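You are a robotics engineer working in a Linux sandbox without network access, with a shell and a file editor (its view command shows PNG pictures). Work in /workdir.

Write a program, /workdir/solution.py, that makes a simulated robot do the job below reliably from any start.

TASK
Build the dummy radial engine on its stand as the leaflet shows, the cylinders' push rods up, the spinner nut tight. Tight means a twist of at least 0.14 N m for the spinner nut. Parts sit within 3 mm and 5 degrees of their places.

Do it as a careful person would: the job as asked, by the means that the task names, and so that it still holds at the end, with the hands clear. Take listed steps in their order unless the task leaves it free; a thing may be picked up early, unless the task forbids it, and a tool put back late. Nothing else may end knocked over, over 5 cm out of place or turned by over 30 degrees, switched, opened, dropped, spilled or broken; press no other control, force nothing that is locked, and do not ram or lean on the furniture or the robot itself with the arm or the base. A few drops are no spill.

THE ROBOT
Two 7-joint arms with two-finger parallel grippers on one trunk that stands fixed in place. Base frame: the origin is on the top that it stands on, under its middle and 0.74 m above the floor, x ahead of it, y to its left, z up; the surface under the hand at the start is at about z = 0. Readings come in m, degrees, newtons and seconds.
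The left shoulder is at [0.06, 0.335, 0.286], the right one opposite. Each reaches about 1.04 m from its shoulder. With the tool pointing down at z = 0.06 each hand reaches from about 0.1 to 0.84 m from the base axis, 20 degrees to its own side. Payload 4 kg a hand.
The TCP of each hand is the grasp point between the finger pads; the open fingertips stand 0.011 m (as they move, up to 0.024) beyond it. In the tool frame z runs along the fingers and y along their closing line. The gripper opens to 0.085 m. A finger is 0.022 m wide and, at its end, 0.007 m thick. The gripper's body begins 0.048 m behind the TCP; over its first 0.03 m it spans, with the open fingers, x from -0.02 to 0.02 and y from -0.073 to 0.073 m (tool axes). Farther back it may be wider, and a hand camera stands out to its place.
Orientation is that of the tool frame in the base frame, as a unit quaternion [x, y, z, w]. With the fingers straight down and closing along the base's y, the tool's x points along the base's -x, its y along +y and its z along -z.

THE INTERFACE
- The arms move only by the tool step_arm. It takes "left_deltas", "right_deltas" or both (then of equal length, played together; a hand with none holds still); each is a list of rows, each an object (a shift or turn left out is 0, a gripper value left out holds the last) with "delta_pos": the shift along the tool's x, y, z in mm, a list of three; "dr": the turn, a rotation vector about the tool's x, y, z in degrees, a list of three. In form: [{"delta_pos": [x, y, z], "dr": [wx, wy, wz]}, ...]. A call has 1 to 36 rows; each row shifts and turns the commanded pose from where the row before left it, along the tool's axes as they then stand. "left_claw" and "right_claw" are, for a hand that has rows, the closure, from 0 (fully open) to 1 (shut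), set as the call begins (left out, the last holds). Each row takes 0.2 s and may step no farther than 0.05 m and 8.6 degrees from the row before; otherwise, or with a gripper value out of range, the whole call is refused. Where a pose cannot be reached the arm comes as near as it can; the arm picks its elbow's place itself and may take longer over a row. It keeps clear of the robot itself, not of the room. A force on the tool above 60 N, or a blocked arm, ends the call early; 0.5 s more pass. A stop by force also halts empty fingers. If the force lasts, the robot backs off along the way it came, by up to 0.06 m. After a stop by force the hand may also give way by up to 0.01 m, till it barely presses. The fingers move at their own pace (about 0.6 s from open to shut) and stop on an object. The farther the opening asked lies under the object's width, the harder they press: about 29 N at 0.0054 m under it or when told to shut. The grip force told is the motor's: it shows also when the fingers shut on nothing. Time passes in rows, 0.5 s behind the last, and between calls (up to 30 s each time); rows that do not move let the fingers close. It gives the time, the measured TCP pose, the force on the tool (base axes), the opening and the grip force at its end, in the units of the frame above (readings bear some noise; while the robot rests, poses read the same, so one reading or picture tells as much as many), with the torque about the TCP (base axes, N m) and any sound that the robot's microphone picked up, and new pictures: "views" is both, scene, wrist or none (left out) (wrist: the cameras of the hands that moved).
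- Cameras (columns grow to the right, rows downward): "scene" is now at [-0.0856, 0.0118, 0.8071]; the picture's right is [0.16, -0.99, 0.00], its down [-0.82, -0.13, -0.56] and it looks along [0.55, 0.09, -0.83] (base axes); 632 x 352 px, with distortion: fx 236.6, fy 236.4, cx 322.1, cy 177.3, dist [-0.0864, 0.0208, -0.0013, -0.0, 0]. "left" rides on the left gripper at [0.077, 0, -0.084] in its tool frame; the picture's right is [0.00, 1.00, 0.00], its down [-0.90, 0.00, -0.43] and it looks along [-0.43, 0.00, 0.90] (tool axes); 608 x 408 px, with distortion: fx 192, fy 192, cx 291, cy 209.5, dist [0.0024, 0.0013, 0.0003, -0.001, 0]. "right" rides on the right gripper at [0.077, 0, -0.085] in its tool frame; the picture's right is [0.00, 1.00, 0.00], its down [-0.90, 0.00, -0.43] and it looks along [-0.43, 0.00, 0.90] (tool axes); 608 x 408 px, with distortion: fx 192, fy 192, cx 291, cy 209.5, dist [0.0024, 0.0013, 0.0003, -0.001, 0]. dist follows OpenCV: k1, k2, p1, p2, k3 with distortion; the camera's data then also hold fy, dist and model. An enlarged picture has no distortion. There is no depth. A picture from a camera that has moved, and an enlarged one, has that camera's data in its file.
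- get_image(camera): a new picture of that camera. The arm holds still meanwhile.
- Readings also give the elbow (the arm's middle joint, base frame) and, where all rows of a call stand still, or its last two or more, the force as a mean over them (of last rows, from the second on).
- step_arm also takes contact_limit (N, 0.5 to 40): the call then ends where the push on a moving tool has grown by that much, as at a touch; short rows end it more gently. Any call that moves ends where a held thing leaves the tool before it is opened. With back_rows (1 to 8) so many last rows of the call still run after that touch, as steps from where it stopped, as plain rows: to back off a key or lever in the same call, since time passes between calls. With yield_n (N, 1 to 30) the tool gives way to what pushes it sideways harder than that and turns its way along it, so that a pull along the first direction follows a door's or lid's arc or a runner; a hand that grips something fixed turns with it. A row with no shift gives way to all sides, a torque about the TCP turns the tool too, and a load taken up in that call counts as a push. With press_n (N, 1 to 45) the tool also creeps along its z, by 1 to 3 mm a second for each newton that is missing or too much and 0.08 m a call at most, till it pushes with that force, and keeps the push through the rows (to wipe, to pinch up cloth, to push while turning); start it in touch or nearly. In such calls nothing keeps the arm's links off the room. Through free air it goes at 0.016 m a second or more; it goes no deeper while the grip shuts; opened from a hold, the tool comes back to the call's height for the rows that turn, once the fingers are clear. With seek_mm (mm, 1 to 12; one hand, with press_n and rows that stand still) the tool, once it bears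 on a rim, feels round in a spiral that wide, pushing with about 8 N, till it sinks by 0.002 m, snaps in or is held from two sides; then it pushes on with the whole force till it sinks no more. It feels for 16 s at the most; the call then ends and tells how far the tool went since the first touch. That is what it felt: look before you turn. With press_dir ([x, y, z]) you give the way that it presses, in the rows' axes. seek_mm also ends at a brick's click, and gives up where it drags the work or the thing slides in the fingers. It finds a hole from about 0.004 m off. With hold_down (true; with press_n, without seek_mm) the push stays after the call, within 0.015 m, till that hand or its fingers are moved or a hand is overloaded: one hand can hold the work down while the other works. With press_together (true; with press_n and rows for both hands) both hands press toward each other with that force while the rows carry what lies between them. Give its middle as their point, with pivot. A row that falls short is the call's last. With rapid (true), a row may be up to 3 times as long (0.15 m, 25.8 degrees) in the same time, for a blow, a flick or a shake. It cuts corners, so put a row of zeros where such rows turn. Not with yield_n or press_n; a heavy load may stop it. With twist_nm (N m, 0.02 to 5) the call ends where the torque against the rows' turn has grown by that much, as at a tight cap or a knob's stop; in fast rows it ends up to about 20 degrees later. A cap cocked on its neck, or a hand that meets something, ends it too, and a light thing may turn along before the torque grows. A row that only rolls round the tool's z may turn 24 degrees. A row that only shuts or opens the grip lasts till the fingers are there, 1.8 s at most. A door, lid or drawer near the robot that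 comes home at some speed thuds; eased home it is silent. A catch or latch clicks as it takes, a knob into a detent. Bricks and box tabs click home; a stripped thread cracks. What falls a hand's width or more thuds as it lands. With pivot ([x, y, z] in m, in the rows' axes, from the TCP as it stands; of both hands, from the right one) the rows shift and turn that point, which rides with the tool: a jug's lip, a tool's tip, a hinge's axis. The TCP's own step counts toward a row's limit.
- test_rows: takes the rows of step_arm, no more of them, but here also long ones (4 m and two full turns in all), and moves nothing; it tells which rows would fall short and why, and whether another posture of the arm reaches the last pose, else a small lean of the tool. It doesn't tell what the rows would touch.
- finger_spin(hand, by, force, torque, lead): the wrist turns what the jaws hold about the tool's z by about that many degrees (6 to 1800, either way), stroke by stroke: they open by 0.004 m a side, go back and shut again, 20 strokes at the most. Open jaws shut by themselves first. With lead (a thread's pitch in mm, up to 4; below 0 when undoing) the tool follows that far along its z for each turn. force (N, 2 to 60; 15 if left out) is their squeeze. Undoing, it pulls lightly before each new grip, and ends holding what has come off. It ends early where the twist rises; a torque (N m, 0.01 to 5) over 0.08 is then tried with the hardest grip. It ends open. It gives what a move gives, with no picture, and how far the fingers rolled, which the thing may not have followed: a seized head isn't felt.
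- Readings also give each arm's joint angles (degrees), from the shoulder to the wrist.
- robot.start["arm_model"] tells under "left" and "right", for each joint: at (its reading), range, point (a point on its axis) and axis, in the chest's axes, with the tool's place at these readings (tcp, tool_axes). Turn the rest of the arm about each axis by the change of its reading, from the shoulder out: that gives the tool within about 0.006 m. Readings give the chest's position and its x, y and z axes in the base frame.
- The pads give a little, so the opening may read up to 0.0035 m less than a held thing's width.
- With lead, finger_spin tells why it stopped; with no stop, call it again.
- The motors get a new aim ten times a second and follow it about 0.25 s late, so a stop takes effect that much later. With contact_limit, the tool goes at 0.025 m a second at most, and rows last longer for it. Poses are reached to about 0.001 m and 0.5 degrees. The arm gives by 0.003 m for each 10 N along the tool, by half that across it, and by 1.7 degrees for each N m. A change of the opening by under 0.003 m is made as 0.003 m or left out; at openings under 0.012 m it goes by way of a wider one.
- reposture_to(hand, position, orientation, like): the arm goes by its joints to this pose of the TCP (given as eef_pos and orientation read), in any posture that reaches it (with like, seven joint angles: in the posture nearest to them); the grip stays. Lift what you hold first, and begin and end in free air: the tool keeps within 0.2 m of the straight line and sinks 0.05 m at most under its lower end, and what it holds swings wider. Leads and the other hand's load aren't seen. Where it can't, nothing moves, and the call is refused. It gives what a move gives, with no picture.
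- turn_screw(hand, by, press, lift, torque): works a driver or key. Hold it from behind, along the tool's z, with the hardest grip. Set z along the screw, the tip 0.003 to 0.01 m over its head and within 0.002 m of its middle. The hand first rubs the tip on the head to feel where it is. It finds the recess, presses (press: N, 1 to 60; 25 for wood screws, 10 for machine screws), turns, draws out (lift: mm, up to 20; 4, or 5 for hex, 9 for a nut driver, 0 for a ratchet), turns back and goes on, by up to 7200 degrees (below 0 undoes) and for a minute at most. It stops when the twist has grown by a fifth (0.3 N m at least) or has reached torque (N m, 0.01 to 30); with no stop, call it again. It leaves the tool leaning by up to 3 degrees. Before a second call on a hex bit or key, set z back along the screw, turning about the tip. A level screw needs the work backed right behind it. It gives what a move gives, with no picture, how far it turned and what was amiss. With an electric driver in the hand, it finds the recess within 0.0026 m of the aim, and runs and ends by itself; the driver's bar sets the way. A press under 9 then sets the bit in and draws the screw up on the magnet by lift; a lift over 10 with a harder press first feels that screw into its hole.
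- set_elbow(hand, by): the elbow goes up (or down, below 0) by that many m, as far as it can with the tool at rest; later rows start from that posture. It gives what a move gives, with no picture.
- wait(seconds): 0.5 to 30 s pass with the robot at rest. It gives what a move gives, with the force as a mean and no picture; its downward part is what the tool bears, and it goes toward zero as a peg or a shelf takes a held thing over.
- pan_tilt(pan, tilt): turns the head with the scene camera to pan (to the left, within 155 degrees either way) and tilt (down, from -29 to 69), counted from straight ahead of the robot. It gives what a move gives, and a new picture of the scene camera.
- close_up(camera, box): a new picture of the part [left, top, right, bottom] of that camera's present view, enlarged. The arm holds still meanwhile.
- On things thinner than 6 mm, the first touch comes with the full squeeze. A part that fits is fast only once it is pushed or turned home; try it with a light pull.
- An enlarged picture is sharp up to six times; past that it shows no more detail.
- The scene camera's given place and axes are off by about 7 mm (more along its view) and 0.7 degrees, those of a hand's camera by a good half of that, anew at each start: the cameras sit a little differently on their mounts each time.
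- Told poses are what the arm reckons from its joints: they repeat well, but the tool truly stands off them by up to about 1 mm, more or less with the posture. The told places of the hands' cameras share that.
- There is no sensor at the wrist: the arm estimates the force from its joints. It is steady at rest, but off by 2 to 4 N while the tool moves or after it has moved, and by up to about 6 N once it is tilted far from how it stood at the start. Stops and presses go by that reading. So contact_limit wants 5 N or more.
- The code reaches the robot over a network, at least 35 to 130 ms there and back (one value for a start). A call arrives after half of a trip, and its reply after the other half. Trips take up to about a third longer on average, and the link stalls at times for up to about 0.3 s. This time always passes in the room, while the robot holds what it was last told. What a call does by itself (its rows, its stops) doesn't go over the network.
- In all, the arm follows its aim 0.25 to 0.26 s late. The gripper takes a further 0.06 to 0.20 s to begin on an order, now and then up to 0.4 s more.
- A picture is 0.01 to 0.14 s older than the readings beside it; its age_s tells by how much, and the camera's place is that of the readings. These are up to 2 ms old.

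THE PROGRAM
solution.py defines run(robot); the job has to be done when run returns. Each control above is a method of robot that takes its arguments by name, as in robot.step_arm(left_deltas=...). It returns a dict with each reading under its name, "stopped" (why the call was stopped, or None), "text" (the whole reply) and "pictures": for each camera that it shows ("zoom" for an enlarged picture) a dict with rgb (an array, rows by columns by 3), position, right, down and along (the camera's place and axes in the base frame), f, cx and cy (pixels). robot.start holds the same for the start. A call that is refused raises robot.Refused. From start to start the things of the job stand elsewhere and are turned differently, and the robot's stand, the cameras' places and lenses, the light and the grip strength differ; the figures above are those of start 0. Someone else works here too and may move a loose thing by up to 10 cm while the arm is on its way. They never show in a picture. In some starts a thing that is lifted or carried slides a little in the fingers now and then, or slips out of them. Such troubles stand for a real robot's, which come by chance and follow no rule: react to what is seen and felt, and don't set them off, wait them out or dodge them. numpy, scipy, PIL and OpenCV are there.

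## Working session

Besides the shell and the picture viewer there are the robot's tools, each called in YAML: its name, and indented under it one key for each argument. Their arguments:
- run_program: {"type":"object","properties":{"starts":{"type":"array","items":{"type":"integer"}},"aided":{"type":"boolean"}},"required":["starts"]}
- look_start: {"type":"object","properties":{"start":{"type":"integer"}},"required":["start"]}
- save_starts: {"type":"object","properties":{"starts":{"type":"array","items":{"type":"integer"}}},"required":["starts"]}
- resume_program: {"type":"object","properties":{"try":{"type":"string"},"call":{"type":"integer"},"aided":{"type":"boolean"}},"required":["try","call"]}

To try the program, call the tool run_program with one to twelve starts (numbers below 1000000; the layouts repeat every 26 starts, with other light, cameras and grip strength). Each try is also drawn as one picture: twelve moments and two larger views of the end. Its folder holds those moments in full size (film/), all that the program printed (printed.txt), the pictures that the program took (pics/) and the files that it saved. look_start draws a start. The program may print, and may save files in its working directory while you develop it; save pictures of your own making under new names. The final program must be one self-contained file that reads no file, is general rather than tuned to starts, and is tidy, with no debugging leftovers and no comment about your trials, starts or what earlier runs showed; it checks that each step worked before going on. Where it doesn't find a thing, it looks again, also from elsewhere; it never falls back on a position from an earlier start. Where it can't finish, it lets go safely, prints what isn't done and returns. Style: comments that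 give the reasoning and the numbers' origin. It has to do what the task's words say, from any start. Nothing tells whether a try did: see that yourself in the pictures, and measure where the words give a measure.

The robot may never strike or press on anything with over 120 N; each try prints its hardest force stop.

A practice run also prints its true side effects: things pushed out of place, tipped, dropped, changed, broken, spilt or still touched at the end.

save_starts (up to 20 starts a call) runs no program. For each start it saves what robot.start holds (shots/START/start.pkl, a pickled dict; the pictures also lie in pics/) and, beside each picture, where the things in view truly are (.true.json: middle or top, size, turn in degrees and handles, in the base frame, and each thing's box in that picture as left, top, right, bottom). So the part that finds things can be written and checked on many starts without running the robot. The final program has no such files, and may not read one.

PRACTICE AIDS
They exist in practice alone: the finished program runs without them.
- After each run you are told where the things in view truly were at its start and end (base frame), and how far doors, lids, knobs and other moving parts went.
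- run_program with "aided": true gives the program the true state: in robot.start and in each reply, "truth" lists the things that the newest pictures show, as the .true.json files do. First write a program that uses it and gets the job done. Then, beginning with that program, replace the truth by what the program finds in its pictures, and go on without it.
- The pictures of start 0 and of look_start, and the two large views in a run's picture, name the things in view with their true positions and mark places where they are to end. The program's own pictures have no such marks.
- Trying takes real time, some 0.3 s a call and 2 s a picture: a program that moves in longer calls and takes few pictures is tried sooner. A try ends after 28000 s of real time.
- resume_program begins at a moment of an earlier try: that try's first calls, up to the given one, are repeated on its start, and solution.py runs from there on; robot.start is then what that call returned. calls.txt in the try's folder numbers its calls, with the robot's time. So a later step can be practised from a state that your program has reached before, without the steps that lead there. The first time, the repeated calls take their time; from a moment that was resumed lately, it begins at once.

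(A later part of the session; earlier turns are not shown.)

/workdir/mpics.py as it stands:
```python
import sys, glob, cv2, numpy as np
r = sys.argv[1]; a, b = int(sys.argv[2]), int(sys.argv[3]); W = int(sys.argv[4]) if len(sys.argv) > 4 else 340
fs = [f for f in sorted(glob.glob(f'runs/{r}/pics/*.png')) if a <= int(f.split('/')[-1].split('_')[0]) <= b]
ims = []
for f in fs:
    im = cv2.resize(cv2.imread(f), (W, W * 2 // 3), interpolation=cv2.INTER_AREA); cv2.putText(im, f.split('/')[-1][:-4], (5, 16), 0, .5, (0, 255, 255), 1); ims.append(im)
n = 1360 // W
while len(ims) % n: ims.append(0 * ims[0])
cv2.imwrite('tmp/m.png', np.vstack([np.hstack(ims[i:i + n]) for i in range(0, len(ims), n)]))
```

View /workdir/runs/044_start358/film.png

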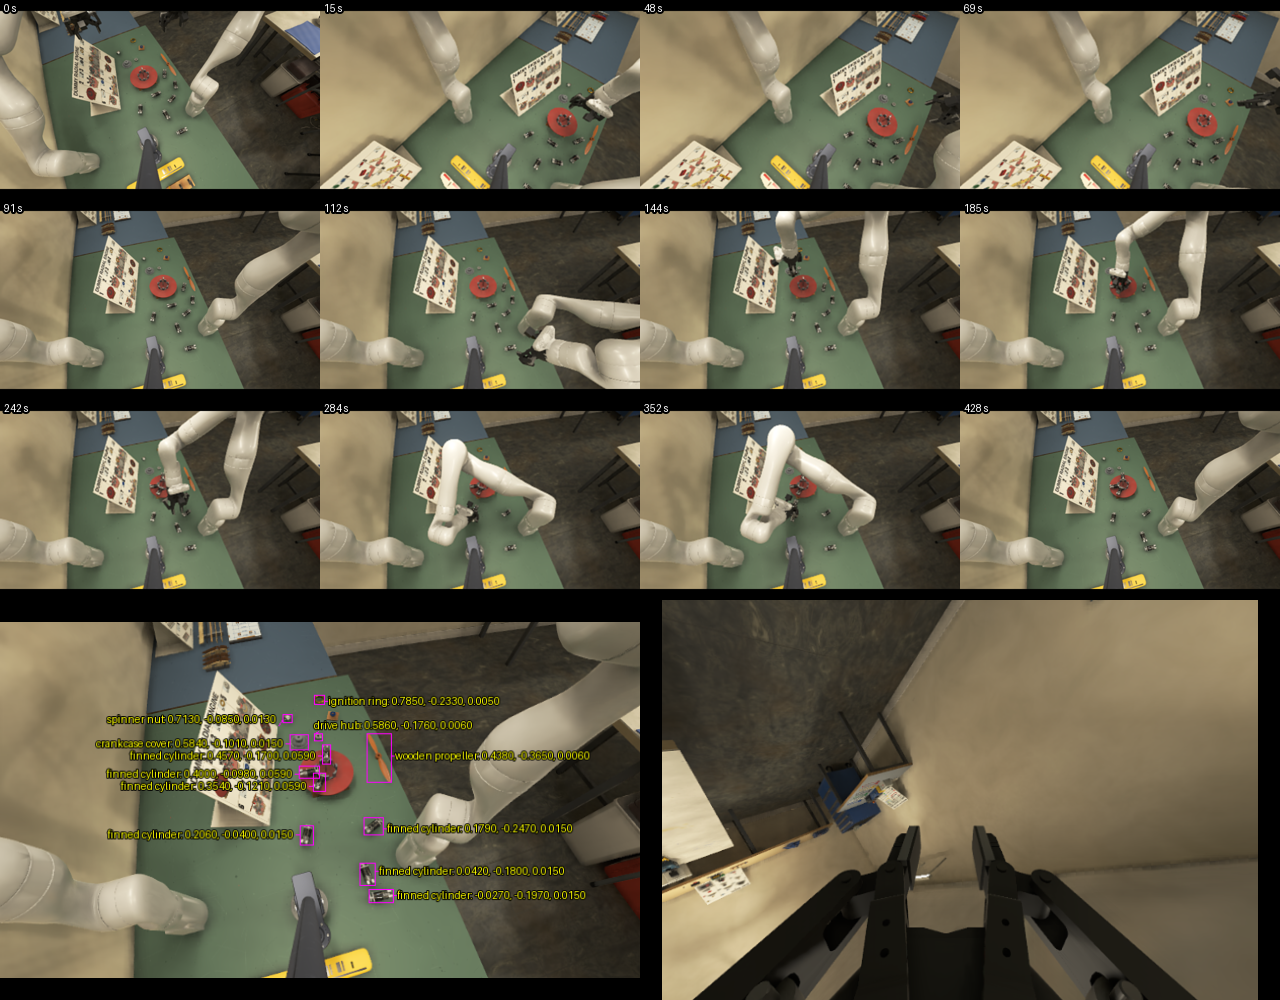

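```bash
cd /workdir && cat src/g_plan.py src/e_cell.py
```

```text
# ---------------------------------------------------------------- choosing how to hold a part

class Grasp:
    """The tool's pose on a part, with the closing line level and the fingers leaning about it.

    For righting, the part is turned a quarter about the closing line before it is set down; the
    fingers then lean the other way. rest is the turn in which it is set down; depth is how far
    the fingertips reach past the grip's point.
    """

    def __init__(self, thing, grip, lean, righting):
        point, line, self.span = grip
        kind, pose, line = thing.kind, thing.pose, thing.pose[:3, :3] @ line
        facing = about('z', heading(line) - 90)
        local = inv(pose) @ frame(apply(pose, point)) @ facing @ FINGERS_DOWN @ about('y', lean)
        rolls = [facing @ about('y', roll) @ inv(facing) @ pose for roll in ([90, -90] if righting else [0, 9, -9])]
        if righting:
            rest = max(rolls, key=lambda turned: turned[2, 2] - (turned @ local)[2, 2] / 2)
        else:                   # a nut on its side is laid on its dome; else it would tip there and roll
            rest = min(rolls, key=lambda turned: turned[2, 2]) if kind is NUT and -0.1 < pose[2, 2] < 0.1 else pose
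        self.rights = rest[2, 2] > 0.95
        self.rest = kind.lying(about('z', heading(rest[:3, 0])) if self.rights else rest)
        depth, self.leans = np.inf, []
        for end in [pose] if thing.upright else [pose, self.rest]:
            # The fingertips' corners, 11 mm aside, stay 1.8 mm over the table, or less for the thin washer.
            tool, floor = end @ local, min(1.8 * MM, kind.shape.top / 6)
            if end[2, 2] > 0.95:
                floor = max(floor, end[2, 3] + kind.floor)
            depth = min(depth, (tool[2, 3] - 11 * MM * abs(tool[2, 0]) - floor) / max(-tool[2, 2], 0.1))
            self.leans.append(np.degrees(np.arctan2(tool[2, 0], -tool[2, 2])))
        self.depth, self.tool = depth, local @ shift(z=depth - fingertip(self.span))
        covered = not thing.upright or point[2] - depth / np.cos(lean * DEG) < kind.shape.top - 2.5 * MM
        stable = any(rest[2, :3] @ other[2, :3] > 0.97 for other in kind.rests)
        useful = not righting or stable and rest[2, 2] > pose[2, 2] + 0.7
        self.possible = covered and useful and abs(line[2]) < 0.17 and np.abs(self.leans).max() < 62


@cache
def hand_at(opening):
    return hand_shape(opening)


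def clearance(tool, opening, points):
    """The least distance between the hand and some points, up to 20 mm."""
    local = apply(inv(tool), points)
    local = local[(np.abs(local - [0.027, 0, -0.088]) < [0.093, 0.1, 0.132]).all(1)]      # near the hand's bounds
    return hand_at(opening).gap(local).min(initial=0.02) if len(local) else 0.02


CARRY_HEIGHT = 0.19         # a part's height when it arrives over the engine: clear of the shaft
NUT_START = 150             # degrees that the nut is turned under a light push, so that its thread catches


class Plan:
    """Which arm takes which thing, how, and whether only to fetch it to a better place.

    grasp: None if the thing is dragged under the shut fingertips; opening: that of the fingers
    before they close; way: the tool's poses for picking it up or dragging it; goal: the part's
    pose at the end and the tool's way there and back.
    """

    def __init__(self, cost, arm, thing, grasp, opening, fetch, points):
        self.cost, self.arm, self.thing, self.grasp, self.opening = cost, arm, thing, grasp, opening
        self.fetch, self.points = fetch, points
        self.way = self.goal = None


class Planner:
    """The arm nearer to the stand builds. Parts that it cannot take as it needs them are first
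    fetched, by either arm, to a free spot."""

    def __init__(self, bench):
        self.bench, self.room, self.arms = bench, bench.room, bench.cell.arms
        self.builder = min(self.arms, key=lambda arm: self.room.from_stand(arm.chain.points[1]))
        self.failed = []            # plans that have failed since the last part was fitted

    # ---- where to

    def seats(self, kind):
        """The poses that the next part of a kind may take."""
        stand = self.room.stand
        if kind is CYLINDER:
            slots = [stand @ about('z', k * 360 / 7) @ shift(32.5 * MM, 0, kind.seat) for k in range(7)]
            return [slot for slot in slots if all(norm(slot - part.pose) > 0.1 for part in self.bench.fitted)]
        # The leaflet shows the propeller square to the stand's middle line.
        turns = (90, 270) if kind is PROPELLER else range(0, 360, 30)
        return [stand @ about('z', turn) @ shift(z=kind.seat) for turn in turns]

    def way_to_seat(self, plan):
        kind, grasp = plan.thing.kind, plan.grasp
        picked = plan.thing.pose @ grasp.tool
        for seat in sorted(self.seats(kind), key=lambda seat: heading_change(picked, seat @ grasp.tool)):
            home = seat @ grasp.tool
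            end = home @ about('z', NUT_START + 20) if kind is NUT else home
            way = [shift(z=CARRY_HEIGHT - seat[2, 3]) @ home, home, end, end @ shift(z=-0.07)]
            if (clearance(shift(z=4 * MM) @ home, grasp.span + 8 * MM, plan.points) > 0
                    and len(self.builder.postures_for(way))):
                return seat, way
        return None

    def free_spots(self, thing, points):
        """Bare places before the leaflet and in the builder's reach, the nearest and roomiest first."""
        room = self.room
        spots = np.mgrid[-0.3:0.8:0.03, -0.9:0.9:0.03, 0:1].reshape(3, -1).T
        reach, to_stand = norm((spots - self.builder.chain.points[1])[:, :2], axis=1), room.from_stand(spots)
        spots = spots[(reach > 0.29) & (reach < 0.69) & (to_stand > 0.18) & (to_stand < 0.52)
                      & (room.inside_table(spots) > 0.06) & (room.gap(spots + 0.1 * UP) > 0.11)
                      & (apply(inv(room.leaflet), spots)[:, 1] > -0.02)]
        awkward = np.abs(norm((spots - self.builder.chain.points[1])[:, :2], axis=1) - 0.475)
        taken = np.vstack([points, *(outline for _, outline in self.bench.strangers)])
        spare = KDTree(taken[:, :2]).query(spots[:, :2])[0] - min(thing.kind.shape.radius, 0.05)
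        cost = (norm(spots - thing.middle, axis=1) - 5 * np.minimum(spare, 0.05) + 4 * np.maximum(awkward, 0.145)
                - 2 * np.minimum(room.inside_table(spots), 0.2) - 4 * np.minimum(room.gap(spots + 0.1 * UP), 0.17))
        good = (spare > 0.025) & (norm(spots - thing.middle, axis=1) > 0.04 * thing.upright)
        return spots[good][np.argsort(cost[good])]

    def is_handy(self, thing, points):
        """Whether the builder could take a part with upright fingers or, if it is not upright, could right it."""
        if not thing.upright:
            plans = self.options(thing, points, only_righting=True)
            return self.best(plan for plan in plans if plan.arm is self.builder) is not None
        tools = (thing.pose @ Grasp(thing, grip, 0, False).tool for grip in thing.kind.grips[::3])
        return any(len(self.builder.postures_for([shift(z=0.08) @ tool, tool])) for tool in tools)

    def way_to_spot(self, plan):
        kind, grasp, points = plan.thing.kind, plan.grasp, plan.points
        spots, looks_ahead = self.free_spots(plan.thing, points), 0
        for some in spots[:6], spots[6::8]:
            for place, turn in product(some, (0, 45, -45, 90, -90, 135, -135, 180)):
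                pose = kind.lying(about('z', turn) @ grasp.rest, place)
                tool, centres = pose @ grasp.tool, [(apply(pose, centre), radius) for centre, radius in kind.balls]
                way = [shift(z=0.1) @ tool, tool, tool @ shift(z=-0.07)]
                if (all(norm(points - centre, axis=1).min() > radius + 0.015 and self.room.inside_table(centre) > 0.03
                        for centre, radius in centres)
                        and clearance(tool, grasp.span + 12 * MM, points) > 8 * MM and len(plan.arm.postures_for(way))):
                    if self.is_handy(Thing(kind, pose, 2), points):
                        return pose, way
                    if (looks_ahead := looks_ahead + 1) > 24 and not grasp.rights:
                        return None
        return None

    # ---- where from

    def stays_clear(self, way, opening, points):
        fingers = np.vstack(hand_at(opening).solids[:2])
        return all(clearance(pose, opening, points) > 0 and self.room.gap(apply(pose, fingers)).min() > 0
                   for a, b in zip(way, way[1:]) for pose in between(a, b, 0.015, 15))

    def way_to_pick(self, plan):
        """In along the fingers from as near as the air is free, and out straight up.

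        From under the plate's rim the part is first drawn outward, just clear of the table.
        """
        thing, grasp = plan.thing, plan.grasp
        tool, half = thing.pose @ grasp.tool, grasp.span / 2 / MM + 13
        low = np.vstack([apply(thing.pose, thing.kind.shape.cloud),
                         apply(tool, box((-11, 11), (-half, half), (fingertip(grasp.span) / MM,)))])
        innermost = low[self.room.from_stand(low).argmin()]
        outward, radius = (innermost - self.room.stand[:3, 3]) * [1, 1, 0], self.room.from_stand(innermost)
        under = PLATE_RADIUS + 8 * MM - radius
        out = [tool]
        if under > 0 and innermost[2] < PLATE_HEIGHT:
            out += [shift(z=3 * MM) @ tool, frame(3 * MM * UP + 1.3 * under * outward / radius) @ tool]
        for height in 0.08, 0.14:
            way = [tool @ shift(z=-height), *out, shift(z=height) @ out[-1]]
            if (len(plan.arm.postures_for(way)) and self.stays_clear(way[:2], plan.opening, plan.points)
                    and self.stays_clear(way[1:], grasp.span, plan.points)):
                return way
        return None

    def reluctance(self, arm, tool):
        """The cost of calling the second arm, of moving the hand, and of trying again what has failed."""
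        failures = sum(plan.arm is arm and norm((plan.way[1] - tool)[:3, 3]) < 0.03
                       and heading_change(plan.way[1], tool) < 40 for plan in self.failed)
        there = any(arm.is_near(tool @ shift(z=-height)) for height in (0.08, 0.14))
        moving = 12 + 70 * (arm is not self.builder) + heading_change(arm.pose, tool) / 30
        return 25 * failures + moving * (not there)

    def options(self, thing, points, only_righting=False):
        """Plans, still without their ways, for all grasps that keep the hand off the neighbours."""
        kind, near = thing.kind, points[norm(points - thing.middle, axis=1) < 0.3]
        rightings = [False] if thing.upright else [True] if only_righting else [True, False]
        for (rank, grip), lean, righting in product(enumerate(kind.grips + kind.spare_grips),
                                                    (0, 15, -15, 30, -30, 45, -45, 60), rightings):
            grasp = Grasp(thing, grip, lean, righting)
            if not grasp.possible:
                continue
            tool = thing.pose @ grasp.tool
            room, play = max((min(clearance(tool, grasp.span + play, near), 6 * MM) + play / 4, play)
                             for play in (16 * MM, 8 * MM))
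            if room < play / 4 + 1 * MM:
                continue
            # Costs are in degrees of lean. Upright fingers are best and a low camera is worst;
            # then come room for the fingers, the kind's first grip, and a part that is plainly seen.
            cost = max(max(lean, -1.5 * lean) for lean in grasp.leans) + 6 * (10 - room / MM)
            cost += (norm(grip[0] - kind.grips[0][0]) + abs(grip[2] - kind.grips[0][2])) / MM / 2
            cost += 30 * max(0.0, 1.8 - thing.merit) + 120 * (not thing.upright and not righting)
            if kind is NUT and rank >= len(kind.grips):     # its dome squirts out of a shallow grip
                cost += 40 * max(0.0, 8 - grasp.depth / MM)
            # The nut is turned about the tool's axis; a low camera sees a cylinder end on and misjudges it.
            suits = {NUT: lean == 0, CYLINDER: abs(lean) <= 30}.get(kind, True)
            direct = kind is self.bench.due and thing.upright and rank < len(kind.grips) and suits
            for arm in self.arms:
                extra = self.reluctance(arm, tool)
                for fetch in (True, False) if direct and arm is self.builder else (True,):
                    yield Plan(cost + extra + 60 * fetch, arm, thing, grasp, grasp.span + play, fetch, points)

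    def best(self, plans):
        """The cheapest of some plans that the arms can carry out; None if there is none."""
        for plan in sorted(plans, key=lambda plan: plan.cost):
            plan.way = self.way_to_pick(plan)
            plan.goal = plan.way and (self.way_to_spot(plan) if plan.fetch else self.way_to_seat(plan))
            if plan.goal:
                return plan
        return None

    def drag(self, thing):
        """A plan to draw a flat part into the open, where the fingers have room to take it.

        This is the only way for a propeller whose hub is hemmed in: its twisted blades roll over in a grip.
        """
        kind, points = thing.kind, self.bench.obstacles(but=thing)
        if kind not in (PROPELLER, HUB) or not thing.upright:
            return None
        others, body = KDTree(points), apply(thing.pose, kind.shape.cloud)
        outward = heading(thing.middle - self.room.stand[:3, 3])
        for distance, aside in product((0.04, 0.055, 0.07, 0.09, 0.12), (0, 25, -25, 50, -50, 75, -75, 110, -110, 180)):
            step = distance * about('z', outward + aside)[:3, 0]
            moved = Thing(kind, frame(step) @ thing.pose, 2)
            swept = others.query(body + np.linspace(0, step, 12)[:, None])[0].min(1)
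            if (self.room.from_stand(moved.middle) < 0.16 or self.room.inside_table(moved.middle) < 0.04
                    or swept.min() < min(swept[0], 6 * MM)
                    or not any(map(self.way_to_pick, self.options(moved, points)))):
                continue
            top = frame(apply(thing.pose, [0, 0, kind.shape.top + fingertip(0)]))
            touches = [(arm, top @ about('z', outward + turn) @ shift(x=off * MM) @ FINGERS_DOWN, off)
                       for arm, off, turn in product(self.arms, (0, 4, 8), (0, 30, -30, 60, -60, 90, -90, 180))]
            for arm, touch, _ in sorted(touches, key=lambda item: self.reluctance(*item[:2]) + item[2]):
                way = [shift(z=0.08) @ touch, touch, frame(step) @ touch, frame(step + 0.08 * UP) @ touch]
                if (clearance(touch, 0, points) > 2 * MM and self.stays_clear(way, 0, points)
                        and len(arm.postures_for(way))):
                    plan = Plan(0, arm, thing, None, 0, True, points)
                    plan.way, plan.goal = way, (moved.pose, way)
                    return plan
        return None

    def plan(self, things):
        return (self.best(plan for thing in things for plan in self.options(thing, self.bench.obstacles(but=thing)))
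                or next(filter(None, map(self.drag, things)), None))

    def clear_rim(self):
        """A plan for a part that hugs the plate, where the growing engine would shut it in."""
        if self.bench.due is not CYLINDER or len(self.failed) > 5:
            return None
        return self.plan([thing for thing in self.bench.things
                          if thing.sure and self.room.from_stand(thing.middle) < 0.135])

    def make_room(self):
        """A plan to take a neighbour away from a due part that no hand can get at."""
        due = [apply(thing.pose, thing.kind.shape.middle) for thing in self.bench.loose(self.bench.due)]
        others = [thing for thing in self.bench.things if thing.sure and thing.kind is not self.bench.due]
        return self.plan([thing for thing in others if due
                          and thing.kind.shape.gap(apply(inv(thing.pose), due)).min() < 0.06])

# ---------------------------------------------------------------- the work place

def gap_to_post(points, foot, radius, height):
    """A lower bound of the distance from an upright cylinder."""
    aside, above = norm(points[..., :2] - foot[:2], axis=-1) - radius, points[..., 2] - height
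    return np.where((aside > 0) & (above > 0), np.hypot(aside, above), np.maximum(aside, above))


# Spheres over the foot of the mast and along its pole: x, y, z and radius.
MAST_BALLS = np.array([(x, 0, 0.04, 0.065) for x in (-0.1, -0.05, 0, 0.04)]
                      + [(-0.16 * share, 0, 0.1 + 0.65 * share, 0.04) for share in np.linspace(0, 0.7, 10)])


class Room:
    """What the arms must keep clear of.

    table: the frame of the table's top, x along it and y toward the wall; bounds: its least and
    greatest x and y in that frame.
    """

    def __init__(self, stand, leaflet, table, bounds):
        self.stand, self.leaflet, self.table, self.bounds = stand, leaflet, table, np.array(bounds)
        self.posts = [(PLATE_RADIUS + 3 * MM, 0.078), (0.02, 0.16)]     # plate with cylinders; shaft with nut

    def gap(self, points):
        """Distance from the wall, the leaflet and the robot's own mast, its foot and its head."""
        return np.min([self.bounds[1, 1] - apply(inv(self.table), points)[..., 1],
                       LEAFLET.gap(apply(inv(self.leaflet), points)) - 0.012,
                       off_segment(points, np.array([0, 0, 0.1]), np.array([-0.16, 0, 0.75])) - 0.05,
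                       off_segment(points, np.array([-0.1, 0, 0.05]), np.array([0.03, 0, 0.05])) - 0.06,
                       norm(points - [-0.16, 0, 0.87], axis=-1) - 0.14], axis=0)

    def gap_over_parts(self, points):
        """Distance from the engine and from the layer that the loose parts lie in."""
        return np.min([points[..., 2] - 0.04]
                      + [gap_to_post(points, self.stand[:3, 3], *post) for post in self.posts], axis=0)

    def inside_table(self, points):
        """The level distance from the table's nearest edge; negative beyond it."""
        local = apply(inv(self.table), points)[..., :2]
        return np.minimum(local - self.bounds[0], self.bounds[1] - local).min(-1)

    def from_stand(self, points):
        return norm(points[..., :2] - self.stand[:2, 3], axis=-1)


class Head:
    """The scene camera on its mast."""

    def __init__(self, cell):
        self.cell, self.lens = cell, cell.reading['pictures']['scene']
        self.offset = np.zeros(3)       # from this camera's reckoning of places to that of the arms

    def turn(self, pan, tilt):
        self.lens = self.cell.call('pan_tilt', pan=float(pan), tilt=float(tilt))['pictures']['scene']
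        return View(self.lens, self.offset)

    def look(self, point=None, width=None):
        """The camera's whole view, or a close-up this wide around a point."""
        pose = View(self.lens, self.offset).pose
        return View(self.cell.picture('scene', self.lens, pose, point, width), self.offset)

    def align(self, engine, stand):
        """Turn to the stand, and take the offset from where it appears. The mast's top is 0.16 m behind the origin."""
        self.turn(heading(stand[:3, 3] + [0.16, 0, 0]), 62)
        for _, pose in self.look(stand[:3, 3], 0.4).search(engine, [stand], 0.04, keep=1):
            self.offset = self.offset + (stand - pose)[:3, 3]
            log('head', round(_, 2), (self.offset / MM).round(1))  # DEV


class Cell:
    """The robot and its newest readings."""

    def __init__(self, robot):
        self.robot, self.reading = robot, dict(robot.start)
        self.head, self.arms = Head(self), [Arm(self, side) for side in ('left', 'right')]
        self.room = None

    def call(self, tool, **arguments):
        try:
            reply = getattr(self.robot, tool)(**arguments)
        except self.robot.Refused as refusal:
            raise Refusal(f'{tool} was refused: {refusal}') from refusal
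        self.reading.update(reply)
        return reply

    def picture(self, camera, lens, pose, point=None, width=None):
        """A camera's whole picture, or a close-up this wide (m) around a point."""
        if point is None:
            return self.call('get_image', camera=camera)['pictures'][camera]
        size, local = np.array(lens['rgb'].shape[1::-1]), apply(inv(pose), point)
        half = size / 2 * np.clip(width / local[2] * lens['f'] / size[0], 1 / 6, 1)     # sharp up to six times
        pixel = cv2.projectPoints(local[None], np.zeros(3), np.zeros(3), matrix_of(lens), lens['dist'])[0].ravel()
        middle = np.clip(pixel, half, size - half)
        box = np.r_[middle - half, middle + half].round().astype(int).tolist()
        return self.call('close_up', camera=camera, box=box)['pictures']['zoom']

    def robot_in(self, view):
        """The mask of what the robot itself may hide in a view."""
        mask = view.balls(MAST_BALLS[:, :3], MAST_BALLS[:, 3])
        for arm in self.arms:
            centres, radii = arm.balls(arm.posture[None])
            count = len(LINK_BALLS) if norm(view.eye - arm.pose[:3, 3]) < 0.15 else None    # not the camera's own hand
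            column = arm.chain.points[1] * [[1, 1, share] for share in np.linspace(0, 1, 8)]
            mask |= view.balls(np.vstack([column, centres[0, :count]]), np.r_[[0.06] * 8, radii[:count]])
        for shape, pose in view.screens:
            mask |= view.silhouette(shape, pose)
        return mask > 0
```

```bash
cd /workdir && python mpics.py 044_start358 160 205 450; cp tmp/m.png tmp/m1.png; python mpics.py 044_start358 24 80 270; cat src/f_survey.py | sed -n 95,273p
```

```text
    count, labels, stats, centres = cv2.connectedComponentsWithStats(closed)
    places, found = view.on_level(centres, 0.012), []
    thickness = cv2.distanceTransform(closed, cv2.DIST_L2, 3)
    for k in range(1, count):
        scale = view.scale(places[k])
        if (stats[k, cv2.CC_STAT_AREA] > max(least_area * scale ** 2, 8)
                and thickness[labels == k].max() > 2.5 * MM * scale):
            found.append((labels == k, places[k], stats[k, 2:4].max() / scale))
    return found


def match(view, kind, rest, blob, place, reach):
    """The best fit of a part that rests so near a place: (how well it explains the blob, thing).

    A thing's merit adds up its edges' response, its silhouette's contrast and the share of edges
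    that agree. True parts reach 1.6 to 2.5, other things about 1.4.
    """
    shape, on_peg = kind.shape, kind is WASHER and rest[2, 3] > 0.01
    mask = view.colours['blue'] if on_peg else ~view.colours['table']
    is_round = kind not in (CYLINDER, PROPELLER) and abs(rest[2, 2]) > 0.95
    turns = [0] if is_round else range(0, 180, 3) if kind is PROPELLER else range(0, 360, 10)
    poses = [frame(place * [1, 1, 0]) @ about('z', turn) @ rest for turn in turns]
    fits = [(0, None)]
    for _, pose in view.search(shape, poses, reach, mask):
        pose, share = view.refine(shape, pose, (2, 2, 0, 0, 0, 0 if is_round else 5))
        body = view.silhouette(shape, pose) > 0
        explained = (body & blob).sum() / max(1, (mask & blob).sum())
        if explained > 0.2 and view.colours[kind.colour][body].sum() > 0.3 * view.standing_out(shape, pose).sum():
            fits += [(merit + share + min(explained, 0.9) - 0.2 * on_peg, Thing(kind, pose, merit + share))
                     for merit, _ in view.search(shape, [pose], 0, mask)]
    return max(fits, key=lambda fit: fit[0])


def identify(view, blob, kinds, hint=None):
    """The part and the pose that best explain a blob; None if nothing fits. hint: a thing seen there before."""
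    fits = [(0, None)]
    if hint and view.silhouette(hint.kind.shape, hint.pose)[blob].any():
        score, thing = match(view, hint.kind, frame(hint.middle * [-1, -1, 0]) @ hint.pose, blob, hint.middle, 0.01)
        # Where two looks agree, a poor view will do: from low down the flat faces mirror the table.
        if thing and hint.sure and norm(thing.middle - hint.middle) < 6 * MM:
            score, thing.merit = score + 0.35, thing.merit + 0.2
        fits.append((score, thing))
    for usual in True, False:
        for kind in kinds:
            colour = view.colours[kind.colour] & blob
            patches = blobs(view, colour, 80 * MM ** 2)
            if not patches or colour.sum() < 0.25 * blob.sum() * (kind is not WASHER):
                continue
            v, u = np.nonzero(colour)
            place, size = view.on_level([u.mean(), v.mean()], 0.012), max(patch[2] for patch in patches)
            reach = np.clip(abs(size / 2 - kind.shape.radius) + 6 * MM, 8 * MM + kind.shape.radius / 5, 0.05)
            for rest in kind.rests[:kind.usual] if usual else kind.rests[kind.usual:]:
                score, thing = match(view, kind, rest, blob, place, reach)
                # A part lies in an unusual way only after a fall, so that has to fit clearly better.
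                fits.append((score - 0.15 * (not usual), thing))
        if max(fit[0] for fit in fits) > 2.9:
            break
    RIVALS[:] = [(f[1].kind.name[:3], float(round(f[0], 2))) for f in sorted(fits, key=lambda item: -item[0])[:3] if f[1]]  # DEV
    thing = max(fits, key=lambda fit: fit[0])[1]
    return thing if thing and thing.merit > 1.5 else None


def grown(mask, pixels):
    return cv2.dilate(mask.astype(np.uint8), np.ones((2 * int(pixels) + 3,) * 2, np.uint8)) > 0


class Bench:
    """What lies on the table and what sits on the engine."""

    def __init__(self, cell):
        self.cell, self.room = cell, cell.room
        self.things, self.fitted = [], []
        self.peg = []               # the (shape, pose) of the washer's holder, once it has been seen
        self.strangers = []         # the (place, outline) of blobs that no part explains

    @property
    def due(self):
        return STEPS[len(self.fitted)]

    def loose(self, kind):
        return [thing for thing in self.things if thing.kind is kind and thing.sure]

    def complete(self):
        """Whether all parts that are still to be fitted have been found."""
        rest = STEPS[len(self.fitted):]
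        return all(len(self.loose(kind)) >= rest.count(kind) for kind in rest)

    def engine(self):
        return [(STAND, self.room.stand)] + [(part.kind.shape, part.pose) for part in self.fitted]

    def engine_shape(self):
        local = inv(self.room.stand)
        return Shape([apply(local @ pose, solid) for shape, pose in self.engine() for solid in shape.solids],
                     spacing=2.5 * MM)

    def obstacles(self, but=None):
        """Points on all that the hand must not touch."""
        items = [(thing.kind.shape, thing.pose) for thing in self.things if thing is not but]
        items += self.engine() + [(FOOT, self.room.stand)] + self.peg
        return np.vstack([apply(pose, shape.cloud) for shape, pose in items])

    def open_table(self, view):
        """The mask of the table's top as far as nothing but loose parts can hide it."""
        pixels = np.stack(np.meshgrid(*map(np.arange, view.size)), -1)
        green = view.colours['table'] & (self.room.inside_table(view.on_level(pixels, 0)) > -0.03)
        green, top = cv2.morphologyEx(green.astype(np.uint8), cv2.MORPH_OPEN, np.ones((5, 5), np.uint8)), view.blank()
        if green.any():
            cv2.fillConvexPoly(top, cv2.convexHull(cv2.findNonZero(green)), 1)
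        hidden = grown(top == 0, 1) | self.cell.robot_in(view)
        for shape, pose in self.engine() + [(FOOT, self.room.stand), (LEAFLET, self.room.leaflet)]:
            hidden |= grown(view.silhouette(shape, pose), (8 if shape is LEAFLET else 3) * MM * view.scale(pose[:3, 3]))
        return ~hidden

    def unexplained(self, view, open_table):
        """Blobs on the table that no known thing accounts for."""
        known = view.blank() > 0
        for shape, pose in self.peg:
            known |= grown(view.silhouette(shape, pose), 2) & ~view.colours['blue']
        for thing in self.things:
            known |= grown(view.silhouette(thing.kind.shape, thing.pose), 4 * MM * view.scale(thing.middle))
        return [blob for blob in blobs(view, open_table & ~view.colours['table'] & ~known) if blob[2] < 0.3]

    def survey(self, camera, around, radius, again=None):
        """Bring the things near a point up to date: forget those that are gone, identify what is new.

        again: a known thing that is to be made out anew.
        """
        whole = camera.look()
        open_table = self.open_table(whole)
        for thing in [thing for thing in self.things if norm(thing.middle - around) < radius]:
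            body = whole.standing_out(thing.kind.shape, thing.pose) > 0
            bare = (body & open_table & whole.colours['table']).sum() > 0.45 * body.sum()
            if thing is again or bare and whole.tool is not None:
                self.things.remove(thing)
                if thing is not again: log('gone', thing.kind.name, thing.middle.round(3))  # DEV
        queue = sorted((blob[1:] for blob in self.unexplained(whole, open_table) if norm(blob[1] - around) < radius),
                       key=lambda blob: norm(blob[0] - around))
        log_survey(self, whole, open_table, queue)  # DEV
        while queue:
            place, size = queue.pop(0)
            view = camera.look(place, max(0.16, 2 * size, 0.6 * norm(place - whole.eye)))
            self.read(view, place, around, radius, again)
            queue = [blob for blob in queue if not view.frames(*blob)]

    def read(self, view, target, around, radius, hint):
        """Identify the new blobs in a close-up; one of parts that touch falls apart in a second round."""
        open_table, tried = self.open_table(view), []
        view.screens.append((PLATE, self.room.stand))
        while fresh := [blob for blob in self.unexplained(view, open_table) if norm(blob[1] - around) < radius
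                        and (view.frames(*blob[1:]) or norm(blob[1] - target) < 0.03)
                        and all(norm(blob[1] - place) > 5 * MM for place in tried)]:
            blob, place, _ = min(fresh, key=lambda blob: norm(blob[1] - target))
            tried.append(place)
            thing = identify(view, blob, dict.fromkeys(STEPS[len(self.fitted):]), hint)
            log_found(view, blob, thing, hint)  # DEV
            self.strangers = [old for old in self.strangers if norm(old[0] - place) > 0.03]
            if thing is None:
                self.strangers.append((place, view.on_level(np.argwhere(blob)[::10, ::-1], 0.012)))
                continue
            # Only a hand's camera is exact. A part may pass for another with a merit up to 1.9, or 2.2 if half hidden.
            aimed_at = hint is not None and norm(thing.middle - hint.middle) < 0.03
            half_hidden = (grown(blob, 0) & ~open_table).any()
            thing.sure = view.tool is not None and (thing.merit > (2.2 if half_hidden else 1.9) or aimed_at)
            same = [old for old in self.things if norm(old.middle - thing.middle) < 0.024]
            if thing.sure or not any(old.sure for old in same):
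                self.things = [old for old in self.things if old not in same] + [thing]
            if thing.sure and thing.kind is WASHER and thing.pose[2, 3] > 0.01:
                self.peg = [(PEG, frame(thing.pose[:3, 3] * [1, 1, 0]))]

    def refine_leaflet(self, view):
        """A calibrated hand camera places the leaflet better than the head does."""
        mask = np.where(self.cell.robot_in(view), 0.5, ~view.colours['table'])
        for mm, degrees in (12, 2), (4, 0.7):
            poses = [self.room.leaflet @ shift(x * mm * MM, y * mm * MM) @ about('z', turn * degrees)
                     for x, y, turn in product(range(-2, 3), repeat=3)]
            for merit, pose in view.search(LEAFLET, poses, 0, mask, keep=1):
                log('leaflet', round(merit, 2), fmt(inv(self.room.leaflet) @ pose))  # DEV
                if merit > 1:
                    self.room.leaflet = pose
```

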